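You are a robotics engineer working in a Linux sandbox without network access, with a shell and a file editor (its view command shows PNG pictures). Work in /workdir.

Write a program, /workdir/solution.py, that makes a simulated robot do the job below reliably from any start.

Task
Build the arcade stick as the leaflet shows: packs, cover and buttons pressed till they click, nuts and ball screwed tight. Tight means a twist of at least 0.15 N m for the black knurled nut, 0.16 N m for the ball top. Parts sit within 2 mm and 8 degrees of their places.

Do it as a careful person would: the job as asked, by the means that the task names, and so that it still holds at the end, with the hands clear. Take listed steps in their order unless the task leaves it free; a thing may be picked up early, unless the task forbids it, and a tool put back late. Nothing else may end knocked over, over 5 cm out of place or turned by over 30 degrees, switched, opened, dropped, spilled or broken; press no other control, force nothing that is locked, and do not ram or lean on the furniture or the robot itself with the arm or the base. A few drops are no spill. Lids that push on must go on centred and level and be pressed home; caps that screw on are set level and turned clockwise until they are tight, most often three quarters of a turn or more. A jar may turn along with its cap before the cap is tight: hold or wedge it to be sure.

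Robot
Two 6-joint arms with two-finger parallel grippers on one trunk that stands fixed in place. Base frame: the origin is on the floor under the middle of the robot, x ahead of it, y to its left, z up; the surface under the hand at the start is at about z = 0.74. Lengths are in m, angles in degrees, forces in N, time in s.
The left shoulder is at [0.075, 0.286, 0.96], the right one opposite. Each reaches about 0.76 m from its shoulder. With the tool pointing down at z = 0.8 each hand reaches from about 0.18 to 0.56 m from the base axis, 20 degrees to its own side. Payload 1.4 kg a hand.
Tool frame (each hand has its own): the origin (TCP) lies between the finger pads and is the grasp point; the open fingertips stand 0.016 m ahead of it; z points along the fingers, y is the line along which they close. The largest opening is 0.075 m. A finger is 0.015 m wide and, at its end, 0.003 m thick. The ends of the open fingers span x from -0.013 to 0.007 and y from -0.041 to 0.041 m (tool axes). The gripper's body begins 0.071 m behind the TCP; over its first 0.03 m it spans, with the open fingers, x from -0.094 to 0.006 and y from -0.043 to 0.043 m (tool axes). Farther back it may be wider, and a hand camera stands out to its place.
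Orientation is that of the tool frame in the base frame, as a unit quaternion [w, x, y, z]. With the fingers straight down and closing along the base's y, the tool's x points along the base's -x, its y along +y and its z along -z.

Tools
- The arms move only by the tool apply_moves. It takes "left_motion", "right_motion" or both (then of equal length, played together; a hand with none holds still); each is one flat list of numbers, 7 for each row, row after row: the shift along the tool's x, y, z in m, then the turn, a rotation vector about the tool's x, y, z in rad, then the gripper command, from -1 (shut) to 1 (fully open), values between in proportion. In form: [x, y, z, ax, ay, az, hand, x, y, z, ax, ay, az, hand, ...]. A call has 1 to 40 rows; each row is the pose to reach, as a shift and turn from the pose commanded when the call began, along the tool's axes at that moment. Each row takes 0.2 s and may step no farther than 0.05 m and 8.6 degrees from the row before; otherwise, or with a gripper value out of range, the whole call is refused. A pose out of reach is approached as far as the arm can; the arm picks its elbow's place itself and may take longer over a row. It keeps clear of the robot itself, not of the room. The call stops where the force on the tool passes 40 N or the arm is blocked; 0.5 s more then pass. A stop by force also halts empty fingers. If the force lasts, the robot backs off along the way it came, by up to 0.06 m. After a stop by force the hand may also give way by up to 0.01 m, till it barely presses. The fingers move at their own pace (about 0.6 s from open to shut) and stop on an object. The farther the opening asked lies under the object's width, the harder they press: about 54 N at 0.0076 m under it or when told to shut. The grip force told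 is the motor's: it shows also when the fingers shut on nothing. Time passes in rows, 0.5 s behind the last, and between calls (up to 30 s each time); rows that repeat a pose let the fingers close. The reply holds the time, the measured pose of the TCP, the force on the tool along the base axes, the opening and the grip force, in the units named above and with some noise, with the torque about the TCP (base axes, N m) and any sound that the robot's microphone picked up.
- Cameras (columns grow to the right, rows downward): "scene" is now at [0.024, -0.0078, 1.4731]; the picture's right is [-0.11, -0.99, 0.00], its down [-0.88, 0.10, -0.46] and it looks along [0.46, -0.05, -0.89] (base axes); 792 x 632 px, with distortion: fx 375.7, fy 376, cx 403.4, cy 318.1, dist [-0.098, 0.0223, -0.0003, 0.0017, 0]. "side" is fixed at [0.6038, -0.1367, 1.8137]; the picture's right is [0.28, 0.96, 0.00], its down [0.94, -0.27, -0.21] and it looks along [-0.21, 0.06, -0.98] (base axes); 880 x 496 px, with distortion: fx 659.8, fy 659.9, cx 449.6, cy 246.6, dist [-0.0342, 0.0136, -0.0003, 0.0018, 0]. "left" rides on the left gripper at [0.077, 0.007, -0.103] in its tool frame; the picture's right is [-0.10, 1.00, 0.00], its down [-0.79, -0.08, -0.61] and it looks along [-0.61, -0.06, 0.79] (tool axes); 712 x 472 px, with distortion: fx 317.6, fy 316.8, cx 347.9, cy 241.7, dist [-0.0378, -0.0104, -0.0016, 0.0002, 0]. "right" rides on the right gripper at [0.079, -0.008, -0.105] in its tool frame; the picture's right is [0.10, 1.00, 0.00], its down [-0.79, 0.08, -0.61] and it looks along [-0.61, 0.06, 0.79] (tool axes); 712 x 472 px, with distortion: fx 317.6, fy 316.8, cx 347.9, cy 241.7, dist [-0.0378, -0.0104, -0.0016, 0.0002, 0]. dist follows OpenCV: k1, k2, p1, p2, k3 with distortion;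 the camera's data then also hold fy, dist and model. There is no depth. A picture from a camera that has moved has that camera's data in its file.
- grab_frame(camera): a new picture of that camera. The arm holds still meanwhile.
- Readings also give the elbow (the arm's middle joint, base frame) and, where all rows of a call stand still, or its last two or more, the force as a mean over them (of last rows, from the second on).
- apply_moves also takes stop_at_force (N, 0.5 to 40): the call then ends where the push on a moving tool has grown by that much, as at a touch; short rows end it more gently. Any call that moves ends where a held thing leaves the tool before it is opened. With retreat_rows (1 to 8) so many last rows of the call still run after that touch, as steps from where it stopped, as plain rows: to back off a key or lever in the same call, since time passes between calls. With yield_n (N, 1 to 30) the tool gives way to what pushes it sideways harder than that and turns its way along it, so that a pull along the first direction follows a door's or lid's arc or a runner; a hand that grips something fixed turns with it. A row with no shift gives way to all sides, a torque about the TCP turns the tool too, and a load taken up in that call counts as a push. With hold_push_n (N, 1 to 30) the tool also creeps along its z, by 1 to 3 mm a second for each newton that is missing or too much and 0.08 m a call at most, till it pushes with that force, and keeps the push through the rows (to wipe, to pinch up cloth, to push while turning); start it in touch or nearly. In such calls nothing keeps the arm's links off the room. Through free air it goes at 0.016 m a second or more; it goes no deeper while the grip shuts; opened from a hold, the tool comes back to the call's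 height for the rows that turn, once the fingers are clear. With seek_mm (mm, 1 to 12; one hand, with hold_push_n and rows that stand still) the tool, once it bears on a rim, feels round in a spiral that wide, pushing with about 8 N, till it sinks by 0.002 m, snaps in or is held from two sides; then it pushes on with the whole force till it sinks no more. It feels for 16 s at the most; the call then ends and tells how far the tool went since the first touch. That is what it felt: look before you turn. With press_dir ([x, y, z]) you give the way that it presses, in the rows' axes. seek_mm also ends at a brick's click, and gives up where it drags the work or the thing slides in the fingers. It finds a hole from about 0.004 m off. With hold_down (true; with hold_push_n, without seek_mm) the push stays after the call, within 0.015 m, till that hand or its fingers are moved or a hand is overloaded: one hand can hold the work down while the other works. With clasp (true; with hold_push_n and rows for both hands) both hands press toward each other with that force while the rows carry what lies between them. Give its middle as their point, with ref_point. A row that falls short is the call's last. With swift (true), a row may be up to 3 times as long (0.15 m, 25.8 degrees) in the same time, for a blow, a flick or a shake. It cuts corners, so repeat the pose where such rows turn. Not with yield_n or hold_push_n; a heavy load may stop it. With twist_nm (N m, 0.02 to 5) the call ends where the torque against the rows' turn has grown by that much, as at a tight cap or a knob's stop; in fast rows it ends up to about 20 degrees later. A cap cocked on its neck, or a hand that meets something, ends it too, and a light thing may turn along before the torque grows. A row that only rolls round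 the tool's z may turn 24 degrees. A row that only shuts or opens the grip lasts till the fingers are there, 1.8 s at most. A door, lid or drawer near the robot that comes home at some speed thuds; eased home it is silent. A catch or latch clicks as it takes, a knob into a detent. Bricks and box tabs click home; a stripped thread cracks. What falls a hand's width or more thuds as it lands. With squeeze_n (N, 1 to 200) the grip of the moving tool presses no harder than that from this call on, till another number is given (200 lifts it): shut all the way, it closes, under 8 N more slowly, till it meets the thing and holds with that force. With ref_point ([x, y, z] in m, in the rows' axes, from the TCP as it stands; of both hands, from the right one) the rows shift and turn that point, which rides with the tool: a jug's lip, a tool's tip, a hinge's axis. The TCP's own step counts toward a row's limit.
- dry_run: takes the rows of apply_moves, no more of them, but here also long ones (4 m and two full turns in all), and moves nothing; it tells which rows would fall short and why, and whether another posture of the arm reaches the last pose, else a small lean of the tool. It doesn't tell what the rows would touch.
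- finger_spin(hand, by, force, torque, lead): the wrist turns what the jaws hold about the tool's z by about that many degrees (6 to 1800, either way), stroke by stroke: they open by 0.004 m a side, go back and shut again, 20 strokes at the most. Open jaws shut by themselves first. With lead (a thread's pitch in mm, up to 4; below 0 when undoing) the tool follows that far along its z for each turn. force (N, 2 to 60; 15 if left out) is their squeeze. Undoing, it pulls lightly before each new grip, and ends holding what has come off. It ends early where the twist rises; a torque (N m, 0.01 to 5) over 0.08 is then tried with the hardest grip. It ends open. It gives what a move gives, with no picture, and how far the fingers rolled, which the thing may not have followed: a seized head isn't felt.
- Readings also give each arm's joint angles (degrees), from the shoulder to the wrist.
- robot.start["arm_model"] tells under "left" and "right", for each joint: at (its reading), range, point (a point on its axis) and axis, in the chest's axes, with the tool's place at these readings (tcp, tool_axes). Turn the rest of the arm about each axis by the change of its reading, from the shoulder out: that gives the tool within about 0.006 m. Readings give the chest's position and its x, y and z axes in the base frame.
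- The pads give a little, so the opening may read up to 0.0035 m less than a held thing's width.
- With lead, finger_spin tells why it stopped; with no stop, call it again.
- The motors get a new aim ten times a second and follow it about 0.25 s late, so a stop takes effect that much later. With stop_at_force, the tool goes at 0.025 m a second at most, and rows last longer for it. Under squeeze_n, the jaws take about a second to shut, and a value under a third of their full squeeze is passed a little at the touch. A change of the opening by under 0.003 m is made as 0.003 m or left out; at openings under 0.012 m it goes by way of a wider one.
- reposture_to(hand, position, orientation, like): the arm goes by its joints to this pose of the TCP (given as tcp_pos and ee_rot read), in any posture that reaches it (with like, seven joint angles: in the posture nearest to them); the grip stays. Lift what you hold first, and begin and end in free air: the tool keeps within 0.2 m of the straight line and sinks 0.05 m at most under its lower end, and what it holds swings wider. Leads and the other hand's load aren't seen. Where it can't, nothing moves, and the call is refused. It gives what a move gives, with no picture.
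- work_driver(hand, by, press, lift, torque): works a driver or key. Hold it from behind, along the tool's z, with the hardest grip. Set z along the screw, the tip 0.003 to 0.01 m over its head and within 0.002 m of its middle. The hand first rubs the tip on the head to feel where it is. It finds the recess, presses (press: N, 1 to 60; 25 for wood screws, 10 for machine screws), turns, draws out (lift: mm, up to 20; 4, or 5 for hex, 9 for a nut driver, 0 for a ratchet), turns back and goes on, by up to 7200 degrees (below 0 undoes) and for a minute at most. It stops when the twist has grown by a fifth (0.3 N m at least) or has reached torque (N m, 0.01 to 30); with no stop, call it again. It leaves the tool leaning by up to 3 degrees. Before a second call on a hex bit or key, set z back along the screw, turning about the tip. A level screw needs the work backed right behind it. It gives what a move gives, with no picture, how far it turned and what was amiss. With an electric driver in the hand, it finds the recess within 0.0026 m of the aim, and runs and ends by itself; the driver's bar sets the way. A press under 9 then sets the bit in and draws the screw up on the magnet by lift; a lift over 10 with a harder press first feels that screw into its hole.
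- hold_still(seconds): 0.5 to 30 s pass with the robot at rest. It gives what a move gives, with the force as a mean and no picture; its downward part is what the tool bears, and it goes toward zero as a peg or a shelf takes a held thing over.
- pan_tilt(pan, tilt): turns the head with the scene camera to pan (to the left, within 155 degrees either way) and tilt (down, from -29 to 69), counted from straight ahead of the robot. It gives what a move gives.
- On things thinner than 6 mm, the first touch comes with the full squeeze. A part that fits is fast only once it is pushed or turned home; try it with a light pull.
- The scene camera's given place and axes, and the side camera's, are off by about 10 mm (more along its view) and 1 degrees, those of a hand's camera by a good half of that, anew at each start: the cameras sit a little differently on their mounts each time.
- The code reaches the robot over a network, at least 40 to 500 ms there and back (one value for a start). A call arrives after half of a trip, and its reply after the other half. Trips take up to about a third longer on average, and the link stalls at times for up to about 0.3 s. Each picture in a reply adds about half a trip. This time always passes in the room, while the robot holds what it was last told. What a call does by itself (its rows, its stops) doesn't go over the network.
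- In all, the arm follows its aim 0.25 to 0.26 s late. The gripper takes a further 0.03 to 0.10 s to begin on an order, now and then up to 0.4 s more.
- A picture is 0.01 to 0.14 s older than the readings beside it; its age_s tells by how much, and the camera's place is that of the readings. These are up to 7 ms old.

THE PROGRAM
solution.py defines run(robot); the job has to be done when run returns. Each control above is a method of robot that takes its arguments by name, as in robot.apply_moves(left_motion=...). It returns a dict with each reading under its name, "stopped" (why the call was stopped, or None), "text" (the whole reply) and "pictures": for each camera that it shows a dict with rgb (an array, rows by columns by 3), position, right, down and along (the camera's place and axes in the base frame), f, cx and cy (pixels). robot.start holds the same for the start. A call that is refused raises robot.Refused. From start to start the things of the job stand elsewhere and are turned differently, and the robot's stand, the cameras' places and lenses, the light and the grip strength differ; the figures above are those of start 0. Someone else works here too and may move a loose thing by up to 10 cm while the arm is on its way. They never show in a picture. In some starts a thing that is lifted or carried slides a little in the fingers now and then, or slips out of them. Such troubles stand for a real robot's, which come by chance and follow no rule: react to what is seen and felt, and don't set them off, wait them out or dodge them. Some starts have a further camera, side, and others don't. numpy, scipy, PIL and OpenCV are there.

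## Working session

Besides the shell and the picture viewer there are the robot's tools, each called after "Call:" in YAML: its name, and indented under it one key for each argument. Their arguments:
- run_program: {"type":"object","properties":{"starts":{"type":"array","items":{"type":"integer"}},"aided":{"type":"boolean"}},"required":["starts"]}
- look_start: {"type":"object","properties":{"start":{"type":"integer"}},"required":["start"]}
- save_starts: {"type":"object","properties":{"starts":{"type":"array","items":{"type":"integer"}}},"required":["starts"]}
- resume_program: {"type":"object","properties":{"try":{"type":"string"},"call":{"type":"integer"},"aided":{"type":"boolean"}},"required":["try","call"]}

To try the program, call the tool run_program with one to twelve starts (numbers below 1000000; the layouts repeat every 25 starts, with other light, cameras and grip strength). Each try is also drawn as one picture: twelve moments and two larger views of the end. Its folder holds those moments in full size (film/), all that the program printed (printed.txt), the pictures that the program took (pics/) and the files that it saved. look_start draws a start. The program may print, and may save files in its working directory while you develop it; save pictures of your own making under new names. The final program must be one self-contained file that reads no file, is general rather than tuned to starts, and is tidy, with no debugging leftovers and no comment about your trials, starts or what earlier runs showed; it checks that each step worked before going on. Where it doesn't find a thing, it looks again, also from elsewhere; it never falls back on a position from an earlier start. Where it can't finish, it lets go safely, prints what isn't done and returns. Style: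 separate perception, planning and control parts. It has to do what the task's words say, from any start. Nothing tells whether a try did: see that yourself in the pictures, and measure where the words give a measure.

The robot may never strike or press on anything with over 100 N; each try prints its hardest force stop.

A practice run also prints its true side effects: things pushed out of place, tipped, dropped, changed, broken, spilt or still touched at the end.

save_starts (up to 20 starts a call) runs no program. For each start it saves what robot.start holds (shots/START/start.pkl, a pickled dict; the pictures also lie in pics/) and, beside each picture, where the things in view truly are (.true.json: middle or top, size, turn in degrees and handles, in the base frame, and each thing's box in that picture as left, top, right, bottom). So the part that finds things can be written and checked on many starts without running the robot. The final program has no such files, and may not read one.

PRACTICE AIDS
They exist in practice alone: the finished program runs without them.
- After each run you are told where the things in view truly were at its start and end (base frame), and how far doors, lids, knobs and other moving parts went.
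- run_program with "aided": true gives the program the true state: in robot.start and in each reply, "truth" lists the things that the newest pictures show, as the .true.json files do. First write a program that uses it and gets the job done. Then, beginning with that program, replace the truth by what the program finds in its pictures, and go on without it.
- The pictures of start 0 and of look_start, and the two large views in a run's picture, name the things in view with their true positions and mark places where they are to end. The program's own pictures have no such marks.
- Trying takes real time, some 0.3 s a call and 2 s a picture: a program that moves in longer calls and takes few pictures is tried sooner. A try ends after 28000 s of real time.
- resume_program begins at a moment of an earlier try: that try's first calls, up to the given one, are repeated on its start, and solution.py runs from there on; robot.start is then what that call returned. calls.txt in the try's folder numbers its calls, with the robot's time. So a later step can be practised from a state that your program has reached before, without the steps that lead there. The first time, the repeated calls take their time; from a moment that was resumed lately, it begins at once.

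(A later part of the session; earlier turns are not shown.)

```bash
cd /workdir && cat src/i_planning.py
```

```text
# ======================================================================================================================
# Planning
# ======================================================================================================================

HOVER = 0.035
FINGER_GAP, RELEASE_GAP = 5 * MM, 2.5 * MM
AMPLE_ROOM = 0.02
REGRASP_COST, FAILURE_COST = 6.0, 4.0
STRETCHED_ELBOW = 43
STROKE_STEP, LONGEST_STROKE, STROKE_GAP = 5.0, 170, 7 * MM
PARKED = np.array([-40, 10, 90, 80, 90, -15.0])
TRUNK_PROBES = np.array([sphere for sphere in hand_spheres(0.06) if sphere[2] < -0.03 or sphere[2] > 0.012])


def room_for(frames, spheres, obstacles):
    """For each pose of a set of spheres: the least room beyond each obstacle's margin, and to anything but surfaces."""
    centres, radii = carry(frames, spheres[:, :3]).reshape(-1, 3), np.tile(spheres[:, 3], len(frames))
    owners = np.repeat(np.arange(len(frames)), len(spheres))
    room, elbow_room = np.full((2, len(frames)), AMPLE_ROOM)
    if not len(frames):
        return room, elbow_room
    low, high = centres - radii[:, None], centres + radii[:, None]
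    lowest, highest = low.min(0), high.max(0)
    for obstacle in obstacles:
        start, end = obstacle.low - obstacle.margin - AMPLE_ROOM, obstacle.high + obstacle.margin + AMPLE_ROOM
        if (lowest > end).any() or (highest < start).any():
            continue
        near = np.flatnonzero(low[:, 2] < end[2])
        near = near[((low[near] < end) & (high[near] > start)).all(1)]
        left = obstacle.shape.distance(carry(obstacle.inward, centres[near])) - radii[near] - obstacle.margin
        np.minimum.at(room, owners[near], left)
        if not obstacle.is_surface:
            np.minimum.at(elbow_room, owners[near], left)
    return room, elbow_room


def strain(joints):
    """A cost that grows toward the joints' ends and toward a stretched arm, and is infinite beyond them."""
    margins = np.minimum(joints - JOINT_LIMITS[:, 0], JOINT_LIMITS[:, 1] - joints)
    margins[..., 2] -= 22
    cost = (np.clip(1 - margins / 20, 0, None) ** 2).sum(-1)
    return np.where(margins.min(-1) > 3, cost, np.inf)


def part_spheres(kind):
    corners = kind.shape.corners
    corners = corners[::3] if kind.is_round else np.vstack([corners, kind.shape.edges["point"][::4]])
    return np.c_[corners, np.full(len(corners), 1 * MM)]


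@dataclass
class Choice:
    """A pose, or a run of poses, for a hand."""
    hand: str
    tool: np.ndarray
    cost: float


@dataclass
class Grasp(Choice):
    width: float
    opening: float
    is_rough: bool = False

    def is_like(self, hand, tools):
        distance, angle = gap(self.tool, tools)
        return (self.hand == hand) & (distance < 0.012) & (angle < 17)

    def following(self, kind, before, after):
        """A rough grasp is hard to come by, so it moves along with a part that has hardly moved; else None."""
        if self.is_rough and gap(before, after)[0] < 3 * MM and kind.turn_between(before, after) < 15:
            return replace(self, tool=moved(self.tool, (place_of(after) - place_of(before)) * [1, 1, 0]))
        return None

    def cost_of_change(self, hand, tools):
        return np.where(self.is_like(hand, tools), gap(tools, self.tool)[1] / 30, 2.5)


def cost_of(choice):
    return choice.cost


class Planner:
    """Chooses poses and paths for one hand."""

    def __init__(self, world, calibration):
        self.world, self.calibration, self.hand = world, calibration, calibration.hand
        self.trunk = [Obstacle(CHEST, np.eye(4), 15 * MM), Obstacle(SHOULDER, pose(place=shoulder_of(self.hand)), 14 * MM)]

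    def trunk_room(self, joints):
        return room_for(chain(self.hand, joints)[0], TRUNK_PROBES, self.trunk)[0]

    def reach_costs(self, tools):
        joints = self.calibration.joints(tools, exact=False)
        costs = strain(joints) + np.nan_to_num(np.clip((STRETCHED_ELBOW + 12 - joints[:, 2]) / 25, 0, None)) ** 2
        near = np.flatnonzero(np.isfinite(costs) & (place_of(tools @ shift(z=-0.1))[:, 0] < 0.32))
        room = self.trunk_room(joints[near])
        costs[near] += np.where(room > 0, np.clip(1 - room / 0.01, 0, None) ** 2, np.inf)
        return costs

    def pose_costs(self, tools, opening, obstacles, hover=HOVER):
        """What it costs to come down to each pose from above with the fingers that far apart."""
        costs = np.where(axis_of(tools)[:, 2] < -0.45, 0.0, np.inf)
        for lift in (0, hover):
            alive = np.flatnonzero(np.isfinite(costs))
            costs[alive] += self.reach_costs(moved(tools[alive], lift * Z)) / 2
        spheres = hand_spheres(opening)
        for lift, chosen in ((0, spheres[[0, 3, -1]]), (0, spheres), (hover / 2, spheres), (hover, spheres)):
            alive = np.flatnonzero(np.isfinite(costs))
            room, elbow_room = room_for(moved(tools[alive], lift * Z), chosen, obstacles)
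            crowding = 3 * np.clip(1 - elbow_room / 0.008, 0, None) ** 2 * (chosen is spheres) / (1 + 2 * (lift > 0))
            costs[alive] += np.where(room > 0, crowding, np.inf)
        return costs + (angle_between(axis_of(tools), -Z) / 35) ** 2 + 4 * axis_of(tools, 1)[:, 2] ** 2

    def preference(self, tools, favoured):
        """Poses like those of grasps that have failed cost more, and those like the favoured grasp less."""
        costs = sum(FAILURE_COST * grasp.is_like(self.hand, tools) for grasp in self.world.failed_grasps)
        return costs if favoured is None else costs + favoured.cost_of_change(self.hand, tools)

    def grasp_costs(self, kind, frame, obstacles, grasps=None, widths=None, finger_gap=FINGER_GAP, stroke=0, favoured=None):
        """For each grasp of a part at this pose: the cost and the tool's pose at the best spin.

        The hand is to be able to turn the part clockwise from there by `stroke` spins.
        """
        grasps, widths = (kind.grasps, kind.widths) if grasps is None else (grasps, widths)
        if kind.is_round and abs(frame[2, 2]) < 0.99:
            frame = frame @ turn(Z, np.arctan2(frame[2, 1], frame[2, 0]) / DEG)
        tools = (frame @ kind.spins)[:, None] @ grasps
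        costs = np.empty(tools.shape[:2])
        for width in np.unique(widths):
            chosen = widths == width
            costs[:, chosen] = self.pose_costs(tools[:, chosen].reshape(-1, 4, 4), width + 2 * finger_gap,
                                               obstacles).reshape(len(tools), -1)
        costs = np.mean([np.roll(costs, spins, 0) for spins in range(stroke + 1)], 0) + self.preference(tools, favoured)
        best, columns = costs.argmin(0), np.arange(len(grasps))
        return costs[best, columns], tools[best, columns]

    def rough_grasp(self, part, favoured=None):
        """A grasp that may shut askew and turn the part, and brush what it lies on. It will do to bring it to a better place."""
        yaw, pitch, roll, bite = grid(np.arange(0, 360, 7.5), np.arange(-45, 61, 5), range(-16, 17, 8), (7, 5, 3, 1, -1, -3)).T
        kind, attitudes = part.kind, tool_pose(np.zeros(3), yaw, pitch) @ turn(X, roll)
        corners, closings = carry(part.frame, kind.shape.corners), axis_of(attitudes, 1)
        along, depths = closings @ corners.T, axis_of(attitudes) @ corners.T
        touched = [side * along > (side * along).max(1, keepdims=True) - 1 * MM for side in (1, -1)]
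        middles = np.mean([chosen @ corners / chosen.sum(1, keepdims=True) for chosen in touched], 0)
        ahead = np.max([np.where(chosen, depths, np.inf).min(1) for chosen in touched], 0) - dot(middles, axis_of(attitudes))
        tools = moved(attitudes, middles) @ shift(1 * MM, 0, ahead + bite * MM - FINGERTIP)
        proper = np.unique(axis_of(products(part.frame @ kind.spins, kind.grasps), 1).round(3), axis=0)
        costs = np.arccos(abs(closings @ unit(proper).T).max(1).clip(0, 1)) / DEG / 12 + (7 - bite) ** 2 / 16
        openings = np.ceil(np.ptp(along, axis=1) / MM + 7) * MM
        costs[openings > FULL_OPENING] = np.inf
        for opening in np.unique(openings[np.isfinite(costs)]):
            chosen = openings == opening
            costs[chosen] += self.pose_costs(moved(tools[chosen], 1 * MM * Z), opening, self.world.obstacles(self.hand, part))
        costs += self.preference(tools, favoured)
        best = costs.argmin()
        return Grasp(self.hand, tools[best], costs[best], np.ptp(along[best]), openings[best], is_rough=True)

    def raised(self, joints, lift):
        """The posture that much higher: straight up where that is in reach, else tipped back at the shoulder."""
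        tool = chain(self.hand, joints)[0]
        higher = solve_joints(self.hand, moved(tool, lift * Z))
        if strain(higher) < strain(joints) + 0.5:
            return higher
        return joints - np.eye(6)[1] * lift / max(0.2, norm((place_of(tool) - shoulder_of(self.hand))[:2])) / DEG

    def path(self, start, goal, spheres, but=None):
        """Joint postures from one to another, over whatever lies between."""
        obstacles, best = self.world.obstacles(self.hand, but), None
        for lift in (0, 0.02, 0.04, 0.06, 0.09, 0.12, 0.16, 0.2):
            first, last = self.raised(start, lift), self.raised(goal, lift)
            count = int(abs(last - first).max() / 1.5) + 2
            postures = np.linspace(first, last, count)
            room = np.minimum(room_for(self.calibration.tool(postures), spheres, obstacles)[0], self.trunk_room(postures) + 0.01)
            wanted = np.minimum(0.015, np.minimum(room[0] + 0.002 * np.arange(count), room[-1] + 0.002 * np.arange(count)[::-1]))
            shortfall = (np.maximum(wanted, 0.004) - 0.001 - room).max()
            if best is None or shortfall < best[0]:
                best = shortfall, lift, first, last
            if shortfall <= 0:
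                break
        _, lift, first, last = best
        return [first, last, goal] if lift else [goal]

    def practice_views(self, joints, count):
        """Postures that differ widely and all show the case, in a handy order."""
        yaw, pitch, lean, side, distance = grid(np.arange(0, 360, 20), range(-20, 51, 14), (-22, 0, 22), (-0.08, 0, 0.08), (0.2, 0.26)).T
        attitudes, eye = tool_pose(np.zeros(3), yaw, pitch) @ turn(X, lean), place_of(self.calibration.mount())
        sights = eye + np.outer(distance, [-np.sin(17 * DEG), 0, np.cos(17 * DEG)])
        targets = carry(self.world.case, np.outer(side, Y) - 0.01 * X)
        tools = moved(attitudes, targets - (attitudes[:, :3, :3] @ sights[..., None])[..., 0])
        postures = self.calibration.joints(tools, exact=False)
        usable = (self.reach_costs(tools) < 0.5) & (angle_between(place_of(tools @ pose(place=eye)) - targets, Z) < 42)
        spheres = hand_spheres(FULL_OPENING) + [0, 0, 0, 0.02]
        postures = postures[usable][room_for(tools[usable], spheres, self.world.obstacles(self.hand))[0] > 0.015]
        scaled = postures / [20, 25, 25, 30, 15, 60]
        chosen = [norm(scaled - scaled.mean(0)).argmin()]
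        while len(chosen) < count:
            chosen.append(norm(scaled[:, None] - scaled[chosen]).min(1).argmax())
        tour = [joints]
        while chosen:
            tour.append(postures[chosen.pop(int(abs(postures[chosen] - tour[-1]).max(1).argmin()))])
        return tour[1:]

    def cheapest_with_room(self, tools, costs, joints, spheres, room, but=None):
        """The poses in reach that leave this much room, cheapest first, and their costs with the way there."""
        costs = costs + self.reach_costs(tools)
        costs += np.nan_to_num(abs(self.calibration.joints(tools, exact=False) - joints).max(1)) / 120
        order = np.argsort(costs)[:min(400, np.isfinite(costs).sum())]
        order = order[room_for(tools[order], spheres, self.world.obstacles(self.hand, but))[0] > room]
        return tools[order], costs[order]

    def viewpoint(self, target, joints, distance, slant, toward=Z, avoid=(), but=None):
        """A pose from which the hand's camera sees a point at a slant to `toward`, and not as the eyes in `avoid` did."""
        yaw, pitch, ahead, scale = grid(np.arange(0, 360, 15), np.arange(-22.5, 76, 7.5), (9, 17, 25), (1, 1.25, 1.6)).T
        attitudes, eye = tool_pose(np.zeros(3), yaw, pitch), place_of(self.calibration.mount())
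        sights = eye + (distance * scale)[:, None] * np.c_[-np.sin(ahead * DEG), 0 * ahead, np.cos(ahead * DEG)]
        tools = moved(attitudes, target - (attitudes[:, :3, :3] @ sights[..., None])[..., 0])
        backs = place_of(tools @ pose(place=eye)) - target
        costs = ((angle_between(backs, toward) - slant) / 15) ** 2 + 3 * (scale - 1) + abs(ahead - 17) / 40
        for other in avoid:
            costs += 6 * np.exp(-(angle_between(backs, other - target) / 35) ** 2)
        tools, costs = self.cheapest_with_room(tools, costs, joints, hand_spheres(FULL_OPENING), 0.012, but)
        if not len(tools):
            return Choice(self.hand, None, np.inf)
        lines = target + (place_of(tools @ pose(place=eye))[:, None] - target) * np.linspace(0.08, 0.9, 14)[:, None]
        room = room_for(pose(place=lines.reshape(-1, 3)), np.zeros((1, 4)), self.world.obstacles(self.hand, but) + self.trunk)[0]
        costs += 8 * np.clip(1 - room.reshape(-1, 14).min(1) / 0.008, 0, 2)
        return Choice(self.hand, tools[costs.argmin()], costs.min())

    def showing_pose(self, in_hand, joints, spheres):
        """A pose, low in front of the robot, in which the underside of a held part faces the other arm."""
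        side = SIDES[self.hand]
        x, z, yaw, pitch, roll = grid((0.3, 0.36), (0.87, 0.9), range(0, 360, 15), range(15, 91, 15), range(-90, 181, 45)).T
        tools = tool_pose(np.c_[x, np.full(len(x), 0.03 * side), z], yaw, pitch) @ turn(Z, roll)
        costs = (angle_between(-axis_of(tools @ in_hand), [0, -side, -0.25]) / 15) ** 2 + z / 0.05
        costs[axis_of(tools)[:, 1] * side > 0.1] = np.inf
        tools, costs = self.cheapest_with_room(tools, costs, joints, spheres, 0.015)
        return Choice(self.hand, tools[costs.argmin()], costs.min()) if len(tools) else Choice(self.hand, None, np.inf)

    def pressing_pose(self, part, joints):
        """A pose in which the shut fingertips touch the middle of a part's top."""
        top = place_of(part.frame) + part.kind.shape.corners[:, 2].max() * Z
        tools = tool_pose(top, *grid(np.arange(0, 360, 15), np.arange(-45, 46, 7.5)).T) @ shift(0, 0, -FINGERTIP)
        costs = self.pose_costs(moved(tools, 4 * MM * Z), 0, self.world.obstacles(self.hand, part), 0.02)
        costs += (angle_between(axis_of(tools), -Z) / 20) ** 2
        costs += np.nan_to_num(abs(self.calibration.joints(tools, exact=False) - joints).max(1)) / 60
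        return Choice(self.hand, tools[costs.argmin()], costs.min())

    def turning_costs(self, tools, opening, part):
        """The fingertips may pass things closely; the rest of the hand swings wider and is given more room."""
        spheres = hand_spheres(opening)
        spheres[:, 3] += np.interp(spheres[:, 2], (-8 * MM, 10 * MM), (3 * MM, -1 * MM))
        room = room_for(tools, spheres, self.world.obstacles(self.hand, part))[0]
        return np.where(room > 0, self.reach_costs(tools), np.inf)

    def is_bent(self, tools):
        """Whether the elbow is bent enough for fine work."""
        return np.nan_to_num(self.calibration.joints(tools, exact=False)[:, 2]) > STRETCHED_ELBOW

    def first_stroke(self, part, frame, in_hand, opening):
        """The poses through which a part that is at `frame` can be turned clockwise in the grasp that brought it."""
        tools = frame @ turn(Z, -np.arange(0, 220, STROKE_STEP)) @ inverse(in_hand)
        usable = np.isfinite(self.turning_costs(tools, opening, part)) & self.is_bent(tools)
        return tools[:max(2, np.argmin(np.r_[usable, False]))]

    def best_stroke(self, part, thread):
        """The poses of a clockwise sweep of the fingers round a mounted part, where there is most room for it."""
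        best, point = Choice(self.hand, None, np.inf), place_of(part.frame) + thread.height * MM * Z
        for lean in (0, 7.5, -7.5, 15, -15, 22.5, -22.5, 30, -30, 37.5):
            tools = pose(place=point) @ turn(Z, -np.arange(0, 720, STROKE_STEP)) @ pinch(thread.bite, 180 - lean)
            costs = self.turning_costs(tools, thread.width * MM + 2 * STROKE_GAP, part) + self.reach_costs(moved(tools, 0.025 * Z))
            for usable, risk in ((np.isfinite(costs) & self.is_bent(tools), 0), (np.isfinite(costs), 6)):
                edges = np.flatnonzero(np.diff(np.r_[False, usable, False])).reshape(-1, 2)
                for start, end in edges[np.diff(edges)[:, 0] > 5]:
                    cost = 1000 / (STROKE_STEP * (end - start - 1)) + costs[start:end].mean() / 2 + abs(lean) / 15 + risk
                    spare = max(0, int(end - start - LONGEST_STROKE / STROKE_STEP) // 2)
                    best = min(best, Choice(self.hand, tools[start + spare:end - spare], cost), key=cost_of)
        return best


class Route:
    """How a part gets to its seat: at once, or by being set down on the mat and taken again in another grasp."""

    def __init__(self, world, planners, part, step):
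        self.world, self.planners, self.part, self.kind, self.step = world, planners, part, part.kind, step
        self.seat_costs, self.stations, self.tables, self.values = {}, None, {}, None

    def obstacles(self, hand):
        return self.world.obstacles(hand, self.part)

    def at_seat(self, hand, grasps=None, widths=None):
        stroke = 3 if isinstance(self.step.fastening, Thread) else 0
        costs, tools = map(np.array, zip(*[
            self.planners[hand].grasp_costs(self.kind, self.world.case @ arrival, self.obstacles(hand), grasps, widths,
                                            RELEASE_GAP, stroke) for arrival in self.step.arrivals()]))
        costs = 1.5 * costs + np.array(self.step.tilts)[:, None] / 3
        best, columns = costs.argmin(0), np.arange(costs.shape[1])
        return costs[best, columns], tools[best, columns]

    def free_spots(self):
        """Roomy places on the mat, within easy reach of either hand or of both."""
        half = self.kind.shape.corners.max(0)[:2].min()
        spots = grid(*(np.arange(low + half + 0.012, high - half - 0.011, 0.012) for low, high in MAT_AREA.T), [0.0])
        spots = carry(self.world.bench, spots) * [1, 1, 0] + (MAT_TOP + 0.004) * Z
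        upright = [obstacle for obstacle in self.world.obstacles(but=self.part) if obstacle.shape not in (MAT, TABLE)]
        room = np.min([obstacle.shape.distance(carry(obstacle.inward, spots)) for obstacle in upright], 0) - half
        base = np.where(room > 0.012, 3 * np.clip(1 - room / 0.05, 0, None) ** 2, np.inf)
        base += norm(spots - place_of(self.part.frame)) + norm(spots - place_of(self.world.case @ self.step.seat))
        reach = [((norm((spots - shoulder_of(hand))[:, :2]) - 0.4) / 0.08) ** 2 for hand in SIDES]
        chosen = []
        for costs in (sum(reach), *reach, sum(reach), *reach):
            costs = costs + base + sum(np.where(norm(spots - spot) < 0.06, np.inf, 0) for spot in chosen)
            if np.isfinite(costs.min()):
                chosen.append(spots[costs.argmin()])
        return chosen

    def find_stations(self):
        """Resting poses on the mat, each with what is left to do from there."""
        kind, frames, risks = self.kind, [], []
        overturned = angle_between(axis_of(self.part.frame), Z) > 15
        for spot, (index, rest) in itertools.product(self.free_spots(), enumerate(kind.rests)):
            up = axis_of(rest)[2]
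            if index == 0 or overturned and up > -0.99:
                yaws = [0] if index == 0 and kind.is_round else np.arange(0, kind.period if index == 0 else 360, 30)
                frames += [self.world.resting(kind, turn(Z, yaw) @ rest, spot) for yaw in yaws]
                risks += [1.5 * bool(index)] * len(yaws)
        frames, risks = np.reshape(frames, (-1, 4, 4)), np.array(risks)
        fits = room_for(frames, part_spheres(kind), self.world.obstacles(but=self.part))[1] > 0.005
        fits &= room_for(moved(frames, 0.01 * Z), part_spheres(kind), self.world.obstacles(but=self.part))[0] > 0.005
        self.stations, risks = frames[fits], risks[fits]
        self.tables = {hand: np.reshape([planner.grasp_costs(kind, frame, self.obstacles(hand))[0] for frame in self.stations],
                                        (-1, len(kind.grasps))) for hand, planner in self.planners.items()}
        self.values = np.full(len(self.stations), np.inf)
        for _ in range(4):
            self.values = REGRASP_COST + risks + np.min([(table + kind.costs + self.costs_to_go(hand)).min(1)
                                                         for hand, table in self.tables.items()], 0)

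    def costs_to_go(self, hand):
        if hand not in self.seat_costs:
            self.seat_costs[hand] = self.at_seat(hand)[0]
        if self.stations is None or not len(self.stations):
            return self.seat_costs[hand]
        return np.minimum(self.seat_costs[hand], (self.tables[hand] + self.values[:, None]).min(0))

    def grasp(self, favoured=None):
        """The best first grasp, or None. Where none fits, the fingers open less, or take the part roughly."""
        for finger_gap in () if favoured and favoured.is_rough else (FINGER_GAP, RELEASE_GAP):
            picks = [(hand, *planner.grasp_costs(self.kind, self.part.frame, self.obstacles(hand), finger_gap=finger_gap, favoured=favoured))
                     for hand, planner in self.planners.items()]
            picks = [pick for pick in picks if np.isfinite(pick[1]).any()]
            while picks:
                best = min((self.best_of(*pick, finger_gap) for pick in picks), key=cost_of)
                if best.cost < REGRASP_COST + 1 or self.stations is not None:
                    if np.isfinite(best.cost):
                        return best
                    break
                self.find_stations()
        best = min((planner.rough_grasp(self.part, favoured) for planner in self.planners.values()), key=cost_of)
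        return best if np.isfinite(best.cost) else None

    def best_of(self, hand, costs, tools, finger_gap):
        """Of one hand's grasps, the one with the cheapest way on."""
        costs = costs + self.kind.costs + self.costs_to_go(hand)
        best = costs.argmin()
        width = self.kind.widths[best]
        return Grasp(hand, tools[best], costs[best], width, width + 2 * finger_gap)

    def to_seat(self, hand, grasp, width):
        (cost,), (tool,) = self.at_seat(hand, grasp[None], np.array([width]))
        return Choice(hand, tool, cost)

    def to_station(self, hand, grasp, width):
        if self.stations is None:
            self.find_stations()
        best = Choice(hand, None, np.inf)
        for frame, value in sorted(zip(self.stations, np.minimum(self.values, 100)), key=lambda item: item[1]):
            if value < best.cost:
                (cost,), (tool,) = self.planners[hand].grasp_costs(self.kind, moved(frame, 1.5 * MM * Z), self.obstacles(hand),
                                                                   grasp[None], np.array([width]), RELEASE_GAP)
                best = min(best, Choice(hand, tool, cost + value), key=cost_of)
        return best

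    def to_mat(self, hand, spheres):
        """A pose low over the mat in which to let go of the part, however it is held."""
        attitudes = tool_pose(np.zeros(3), *grid(np.arange(0, 360, 30), np.arange(-30, 46, 15)).T)
        depths = (spheres[:, 3] - carry(attitudes, spheres[:, :3])[..., 2]).max(1) + 2 * MM
        tools = products(pose(place=np.array(self.free_spots()) * [1, 1, 0] + MAT_TOP * Z), moved(attitudes, np.outer(depths, Z)))
        costs = self.planners[hand].reach_costs(tools) + angle_between(axis_of(tools), -Z) / 30
        costs[room_for(tools, spheres, self.obstacles(hand))[0] < 0] = np.inf
        return Choice(hand, tools[costs.argmin()], costs.min())
```

```bash
cd /workdir && cat src/j_control.py
```

```text
# ======================================================================================================================
# Control
# ======================================================================================================================

STIFFNESS = np.array([80, 80, 80, 10, 10, 10]) * DEG
FRICTION = np.array([0.27, 0.9, 0.58, 0.66, 0.58, 0.38])
SAG = np.array([0.0, 0.15, 0.08, 0.06, 0.0, 0.02])
BACKLASH = 0.14
ROW_SHIFT, ROW_TURN, SWIFT_TURN, ROWS_PER_CALL = 0.048, 8.4, 20.0, 40
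SHAKE = np.array([1, -1, 1, 1, 1, 1]) * FRICTION
FULL_SQUEEZE, GENTLE_SQUEEZE, MOST_PUSH, LIGHT_PULL = 200, 14, 31, 5.5
FREE_AIR = 0.93


def shaken(postures, first, last):
    """Aims that swing round the postures by some times the joints' friction, so that the joints don't stick."""
    swings = np.linspace(first, last, len(postures)) * (-1) ** np.arange(len(postures))
    return postures - SAG + swings[:, None] * SHAKE


def settling(posture):
    """Aims that bring the joints to rest right on a posture."""
    return [*shaken(np.tile(posture, (10, 1)), 1.9, 0.7), posture - SAG]


class Mishap(Exception):
    """Something did not go as planned, and the step has to be taken up again."""


class OutOfReach(Mishap):
    """No hand can get to where it would have to be."""


class Arm:
    """Drives one arm by its joints. They are soft and they stick, so where they are differs from their aim."""

    def __init__(self, robot, hand):
        self.robot, self.hand, self.clicks, self.trouble = robot, hand, 0, None
        self.read(robot.start)
        self.aim, self.aim_known, self.opening_aim, self.travel = self.joints, False, FULL_OPENING, np.zeros(6)

    def read(self, reply):
        """Takes the joint angles, and makes them finer by the tool's pose, which is told with more digits."""
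        rough = np.delete(reply[f"{self.hand}_joint angles"], 2)
        rotation = Rotation.from_quat(np.roll(reply[f"{self.hand}_ee_rot"], -1)).as_matrix()
        miss = offset_of(pose(rotation, reply[f"{self.hand}_tcp_pos"]), chain(self.hand, rough)[0])
        weights = np.repeat([1 / 3e-5, 1 / 6e-4], 3)
        slopes = np.vstack([jacobian(self.hand, rough) * DEG * weights[:, None], np.eye(6) / 0.03])
        self.joints = rough + np.linalg.lstsq(slopes, np.r_[miss * weights, np.zeros(6)], rcond=None)[0]
        self.opening, self.force = reply[f"{self.hand}_gripper_width"], reply[f"{self.hand}_wrist_force"]
        self.reply = reply  # dev
        self.clicks += any(line.startswith("heard") and ("snap" in line or "click" in line)
                           for line in reply.get("text", "").splitlines())

    def rows(self, aims, openings, most_turn):
        """The aims with their openings, in steps that are short enough for a row."""
        rows = [np.r_[self.aim, self.opening_aim]]
        for aim, opening in zip(aims, openings):
            for count in itertools.count(1):
                steps = np.linspace(rows[-1][:6], aim, count + 1)
                tools = chain(self.hand, steps)[0]
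                shifts, turns = gap(tools[:-1], tools[1:])
                if shifts.max() < ROW_SHIFT and max(turns.max(), 2 * abs(steps[1, 2] - steps[0, 2])) < most_turn:
                    break
            rows += [np.r_[step, np.clip(opening, 0, FULL_OPENING)] for step in steps[1:]]
        return np.array(rows[1:])

    def play(self, aims, opening=None, **options):
        """Goes through the aims with one opening, or with one for each; tells whether it got to the end."""
        if not np.isfinite(aims).all():
            raise Mishap(f"a pose is out of the {self.hand} arm's reach")
        openings = np.broadcast_to(self.opening_aim if opening is None else opening, len(aims))
        rows = self.rows(aims, openings, SWIFT_TURN if options.get("swift") else ROW_TURN)
        for chunk in np.split(rows, range(ROWS_PER_CALL, len(rows), ROWS_PER_CALL)):
            steps = untwist(inverse(chain(self.hand, self.aim)[0]) @ chain(self.hand, chunk[:, :6])[0])
            motion, joints = np.c_[steps, 2 * chunk[:, 6] / FULL_OPENING - 1].ravel().tolist(), self.joints
            reply = self.robot.apply_moves(**{f"{self.hand}_motion": motion}, **options)
            self.read(reply)
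            note("play", hand=self.hand, aims=chunk, joints=self.joints, options=options, text=self.reply["text"], stopped=self.reply["stopped"])  # dev
            self.aim, self.opening_aim = chunk[-1, :6], chunk[-1, 6]
            self.trouble = reply["stopped"] or "out of reach" * ("out of reach" in reply["text"])
            if self.trouble:
                self.aim, self.aim_known = self.joints, False
                return False
            for aim in chunk[:, :6]:
                joints, before = np.clip(joints, aim - FRICTION, aim + FRICTION), joints
                self.travel = np.clip(self.travel + (joints - before) / BACKLASH, -1, 1)
        return True

    def follow(self, aims, opening=None, **options):
        if not self.play(aims, opening, **options):
            raise Mishap(f"the {self.hand} arm was stopped: {self.trouble}")

    def find_aim(self):
        """Aims at where the arm is. Rows build on the last aim, so that small errors add up; this command does not."""
        posture = np.clip(self.joints, JOINT_LIMITS[:, 0] + 1, JOINT_LIMITS[:, 1] - 1)
        tool = chain(self.hand, posture)[0]
        quaternion = np.roll(Rotation.from_matrix(tool[:3, :3]).as_quat(), 1)
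        try:
            self.read(self.robot.reposture_to(hand=self.hand, position=place_of(tool).tolist(),
                                              orientation=quaternion.tolist(), like=np.insert(posture, 2, 0).tolist()))
        except self.robot.Refused as refusal:
            say("REFUSED", refusal)  # dev
            return
        note("find_aim", hand=self.hand, aims=posture[None], joints=self.joints, text=self.reply["text"], stopped=self.reply["stopped"])  # dev
        self.aim, self.aim_known = posture, True

    def lead(self, postures):
        """The aims that pull the joints through the postures against their friction."""
        steps = np.diff(np.vstack([self.joints, postures]), axis=0)
        heading, aims = np.zeros(6), []
        for posture, step in zip(postures, steps):
            heading = np.clip(heading + step / 0.3, -1, 1)
            aims.append(posture - SAG + FRICTION * heading)
        return np.array(aims)

    def bearing(self, posture, force):
        """The aim at which the tool, held up at `posture`, pushes down with a force."""
        return posture - force * jacobian(self.hand, posture)[2] / STIFFNESS


class Hand:
    """An arm with its camera and its calibration: it moves the fingers to where they truly are to be."""

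    def __init__(self, robot, name, world):
        self.robot, self.name, self.world = robot, name, world
        self.arm = Arm(robot, name)
        picture, tool = Picture(robot.start["pictures"][name]), chain(name, self.arm.joints)[0]
        self.calibration = Calibration(name, inverse(tool) @ picture.told)
        self.calibration.add_fingers(picture, fit_fingers(picture, tool, self.arm.opening))
        self.planner = Planner(world, self.calibration)
        self.correction = np.eye(4)
        self.part, self.in_hand, self.surety, self.width = None, np.eye(4), 0.0, 0.0

    @property
    def tool(self):
        return self.correction @ self.calibration.tool(self.arm.joints, self.arm.travel)

    @property
    def load(self):
        """The pose of the held part."""
        return self.tool @ self.in_hand

    def joints_at(self, tools):
        return self.calibration.joints(inverse(self.correction) @ tools) - self.calibration.terms[12:18] * self.arm.travel

    def spheres(self, opening=0.0):
        spheres = hand_spheres(max(self.arm.opening, opening))
        if self.part is None:
            return spheres
        load = part_spheres(self.part.kind)
        return np.vstack([spheres, np.c_[carry(self.in_hand, load[:, :3]), load[:, 3]]])

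    def hulls(self):
        return [carry(self.tool, hull) for hull in hand_hulls(self.arm.opening)]

    def look(self, case_in_doubt=False):
        """A picture with its camera's true pose. What it shows of the case also improves the calibration, unless the
        case turns out to have been pushed."""
        arm, calibration, world = self.arm, self.calibration, self.world
        picture = Picture(self.robot.grab_frame(camera=self.name)["pictures"][self.name])
        self.correction = np.eye(4)
        picture.camera = self.tool @ calibration.mount()
        picture.free = picture.without(self.hulls(), 3)
        if self.part is not None:
            self.part.frame = self.load
        free = picture.without(world.hulls(unchecked=False, sunken=True), 4)
        fit = fit_case(picture, free, world.case) if len(calibration.sightings) > 2 else None
        if fit is None and len(calibration.sightings) < 6:
            fit = fit_case(picture, free, search_case(picture, free, world.case, 0.06, range(-6, 7, 3), (-0.015, 0, 0.015)))
        elif case_in_doubt:
            fit = fit_case(picture, picture.free, search_case(picture, picture.free, world.case, 0.06, range(-20, 21, 2)))
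            pushed = fit and pushed_case(fit, world.case)
            if pushed is not None:
                world.move_case(pushed)
        predicted = picture.camera  # dev
        if fit is not None:
            camera, covariance = camera_from_case(picture, fit, world.case)
            calibration.add_camera(arm.joints, arm.travel, camera, covariance)
            expected = self.tool @ calibration.mount()
            picture.camera = nudged(expected, POSE_NOISE @ np.linalg.solve(POSE_NOISE + covariance, offset_of(camera, expected)))
            self.correction = picture.camera @ inverse(expected)
        picture.tool = self.tool
        note("look", picture=picture, hand=self.name, joints=arm.joints, travel=arm.travel, predicted=predicted, opening=arm.opening, seen=fit and (camera, covariance, fit.support, fit.count))  # dev
        return picture

    # Moves ------------------------------------------------------------------------------------------------------------

    def go_by_joints(self, goal, opening=None):
        """A free move, over whatever lies between; it pauses at the corners so as not to cut them."""
        if not np.isfinite(goal).all():
            raise Mishap(f"a pose is out of the {self.name} arm's reach")
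        if not self.arm.aim_known:
            self.arm.find_aim()
        self.correction = np.eye(4)
        self.world.raised_hands.pop(self.name, None)
        corners = self.planner.path(self.arm.joints, goal, self.spheres(opening or 0), self.part)
        self.arm.follow(np.repeat(corners, 2, 0), opening, swift=self.part is None)

    def go(self, tool, opening=None):
        self.go_by_joints(self.calibration.joints(tool), opening)

    def approach(self, tool, height, opening=None):
        """A free move to that high over a pose, ready for fine work."""
        self.go_by_joints(self.planner.raised(self.calibration.joints(tool), height), opening)
        self.arm.find_aim()

    def is_parked(self):
        return abs(self.arm.joints - PARKED).max() < 5

    def park(self):
        if not self.is_parked():
            self.go_by_joints(PARKED)

    def glide(self, *goals, opening=None, step=7 * MM, settle=False):
        """A slow move in straight lines."""
        tools = [self.tool]
        for goal in goals:
            distance, angle = gap(tools[-1], goal)
            count = int(max(distance / step, angle / 5)) + 1
            tools += list(between(tools[-1], goal, np.arange(1, count + 1) / count))
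        postures = self.joints_at(np.array(tools[1:]))
        aims = self.arm.lead(postures)
        self.arm.follow([*aims[:-1], *settling(postures[-1])] if settle else aims, opening)

    def come_down(self, tool, height, opening):
        """Comes down to a pose from that high over it, and makes sure that the fingers have got there."""
        for goals in ([moved(tool, height * Z), tool], [tool], [tool]):
            self.glide(*goals, opening=opening, settle=True)
            miss = offset_of(self.tool, tool)[:3]
            say("at grasp", offset_of(self.tool, tool) / PU)  # dev
            if abs(miss[2]) < 1.5 * MM and norm(miss[:2]) < 2.5 * MM or norm(miss) > 8 * MM:
                break
            self.arm.find_aim()
        if max(norm(miss[:2]), miss[2], -miss[2] / 2) > 4 * MM:
            raise Mishap(f"something is in the way of the {self.name} hand")

    def rising(self, height):
        lifts = np.linspace(0, height, int(height / 0.012) + 2)[1:]
        return self.arm.lead(np.array([self.planner.raised(self.arm.joints, lift) for lift in lifts]))

    def rise(self, height=HOVER):
        self.arm.follow(self.rising(height))

    def grip(self, opening, **options):
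        self.arm.play([self.arm.aim], opening, **options)

    # Handling a part --------------------------------------------------------------------------------------------------

    def pick(self, part, grasp):
        """Comes down from over a part, shuts on it, and lifts it."""
        self.come_down(grasp.tool, 0.8 * HOVER, grasp.opening)
        in_hand = inverse(grasp.tool) @ part.frame
        in_hand = moved(in_hand, (carry(inverse(self.tool), place_of(part.frame)) - place_of(in_hand)) * [1, 0, 1])
        self.grip(0, squeeze_n=GENTLE_SQUEEZE if grasp.is_rough else FULL_SQUEEZE)
        say("gripped", self.arm.opening, self.arm.reply[self.name + "_grasp_force"], grasp.width)  # dev
        self.in_hand, self.surety, self.width, part.views = in_hand, 0.0, grasp.width, []
        if grasp.is_rough:
            self.width = max(self.arm.opening + 1.5 * MM, 9 * MM)
        if not self.has_width():
            self.grip(grasp.opening)
            raise Mishap(f"the fingers missed the {part.kind.name}")
        self.part, part.state = part, "held"
        self.rise()

    def has_width(self):
        return -4.5 * MM < self.arm.opening - self.width < 2.5 * MM

    def check_hold(self):
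        """Looks at how the part sits between the fingers; tells whether that is much as it was thought to."""
        if not self.has_width():
            raise Mishap(f"the {self.part.kind.name} has left the fingers")
        before = self.in_hand
        self.in_hand, self.surety = fit_held(self.look(), self.part.kind, before, self.surety)
        distance, angle = gap(before, self.in_hand)
        return distance < 3 * MM and angle < 5

    def let_go(self, state, frame):
        part, self.part = self.part, None
        part.state, part.frame = state, frame
        self.grip(self.width + 2 * RELEASE_GAP)

    def lower(self, frame, top, bottom):
        """Shakes the held part down from one height over `frame` to another, so that it finds its way in."""
        postures = self.joints_at(moved(frame, np.outer(np.linspace(top, bottom, 16), Z)) @ inverse(self.in_hand))
        self.arm.follow([postures[0], *shaken(np.vstack([postures[:1]] * 4 + [postures]), 1.6, 1.6),
                         postures[-1] + 0.5 * FRICTION * np.sign(postures[-1] - postures[0])])

    def push(self, least, clicks):
        """Pushes down harder and harder till the arm has heard more than so many clicks, and eases off."""
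        arm, touch = self.arm, self.arm.joints
        start = self.tool  # dev
        for force in [*np.arange(least, MOST_PUSH - 2, 5), MOST_PUSH]:
            if arm.clicks > clicks or not arm.play(np.linspace(arm.aim, arm.bearing(touch, force), 4)[1:]):
                break
            say("push", force, offset_of(self.tool, start) / PU, arm.reply[self.name + "_wrist_force"])  # dev
        arm.play(np.linspace(arm.aim, (touch + arm.joints) / 2, 5)[1:])

    def is_held_down(self):
        """Tries whether the held part is fast: pulls a little farther each time, till the hand rises or feels the pull."""
        arm, start, height = self.arm, self.arm.joints, self.tool[2, 3]
        arm.play(self.rising(10 * MM))
        for _ in range(4):
            if self.tool[2, 3] < height + 7 * MM and arm.force[2] > -LIGHT_PULL:
                arm.play([self.planner.raised(arm.aim, 4 * MM)])
        fast = self.tool[2, 3] < height + 7 * MM
        say("pull", (self.tool[2, 3] - height) / MM, self.arm.reply[self.name + "_wrist_force"])  # dev
        if fast:
            arm.play(np.linspace(arm.aim, start, 3)[1:])
        return fast

    def wind(self, tools):
        """Turns the held part through the poses under a light push."""
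        self.arm.play([self.arm.bearing(aim, 3) for aim in self.arm.lead(self.joints_at(tools))])

    def stroke(self, tools, thread):
        """Goes back through the poses with the fingers open, shuts them, and turns.

        Gives the angle that the fingers turned, and whether the part withstood the twist.
        """
        arm, self.width = self.arm, thread.width * MM
        arm.find_aim()
        postures = self.joints_at(tools[np.linspace(0, len(tools) - 1, len(tools) // 4 + 2).round().astype(int)])
        back = postures[norm(postures - arm.joints).argmin()::-1]
        going, turning = np.split(arm.lead(np.vstack([back, postures[[0, 0]], postures])), [len(back) + 3])
        arm.follow([arm.aim, *going], [self.width + 2 * STROKE_GAP] * len(going) + [0], swift=True, squeeze_n=thread.squeeze)
        if not self.has_width():
            raise Mishap("the fingers missed what they were to turn")
        start = offset_of(self.tool, tools[0])[:3] / MM  # dev
        through = arm.play(turning, swift=True, twist_nm=thread.twist)
        angle = STROKE_STEP * gap(tools, self.tool)[1].argmin()
        say("stroke", angle, through, "lag", arm.aim - arm.joints, arm.reply[self.name + "_ft_torque"], arm.reply[self.name + "_wrist_force"], arm.opening, start, offset_of(self.tool, tools[-1])[:3] / MM)  # dev
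        return angle, not through

    def recover(self):
        """Gets clear after a mishap. A part that is no longer between the fingers will have to be looked for."""
        if self.part is not None:
            self.grip(0, squeeze_n=FULL_SQUEEZE)
            if not self.has_width():
                self.part.frame = self.load
                self.world.lose(self.part)
                self.part = None
        if self.part is None:
            self.grip(self.arm.opening + 2 * RELEASE_GAP)
        self.arm.play(self.rising(np.clip(FREE_AIR - self.tool[2, 3], 0, 0.045)))
```

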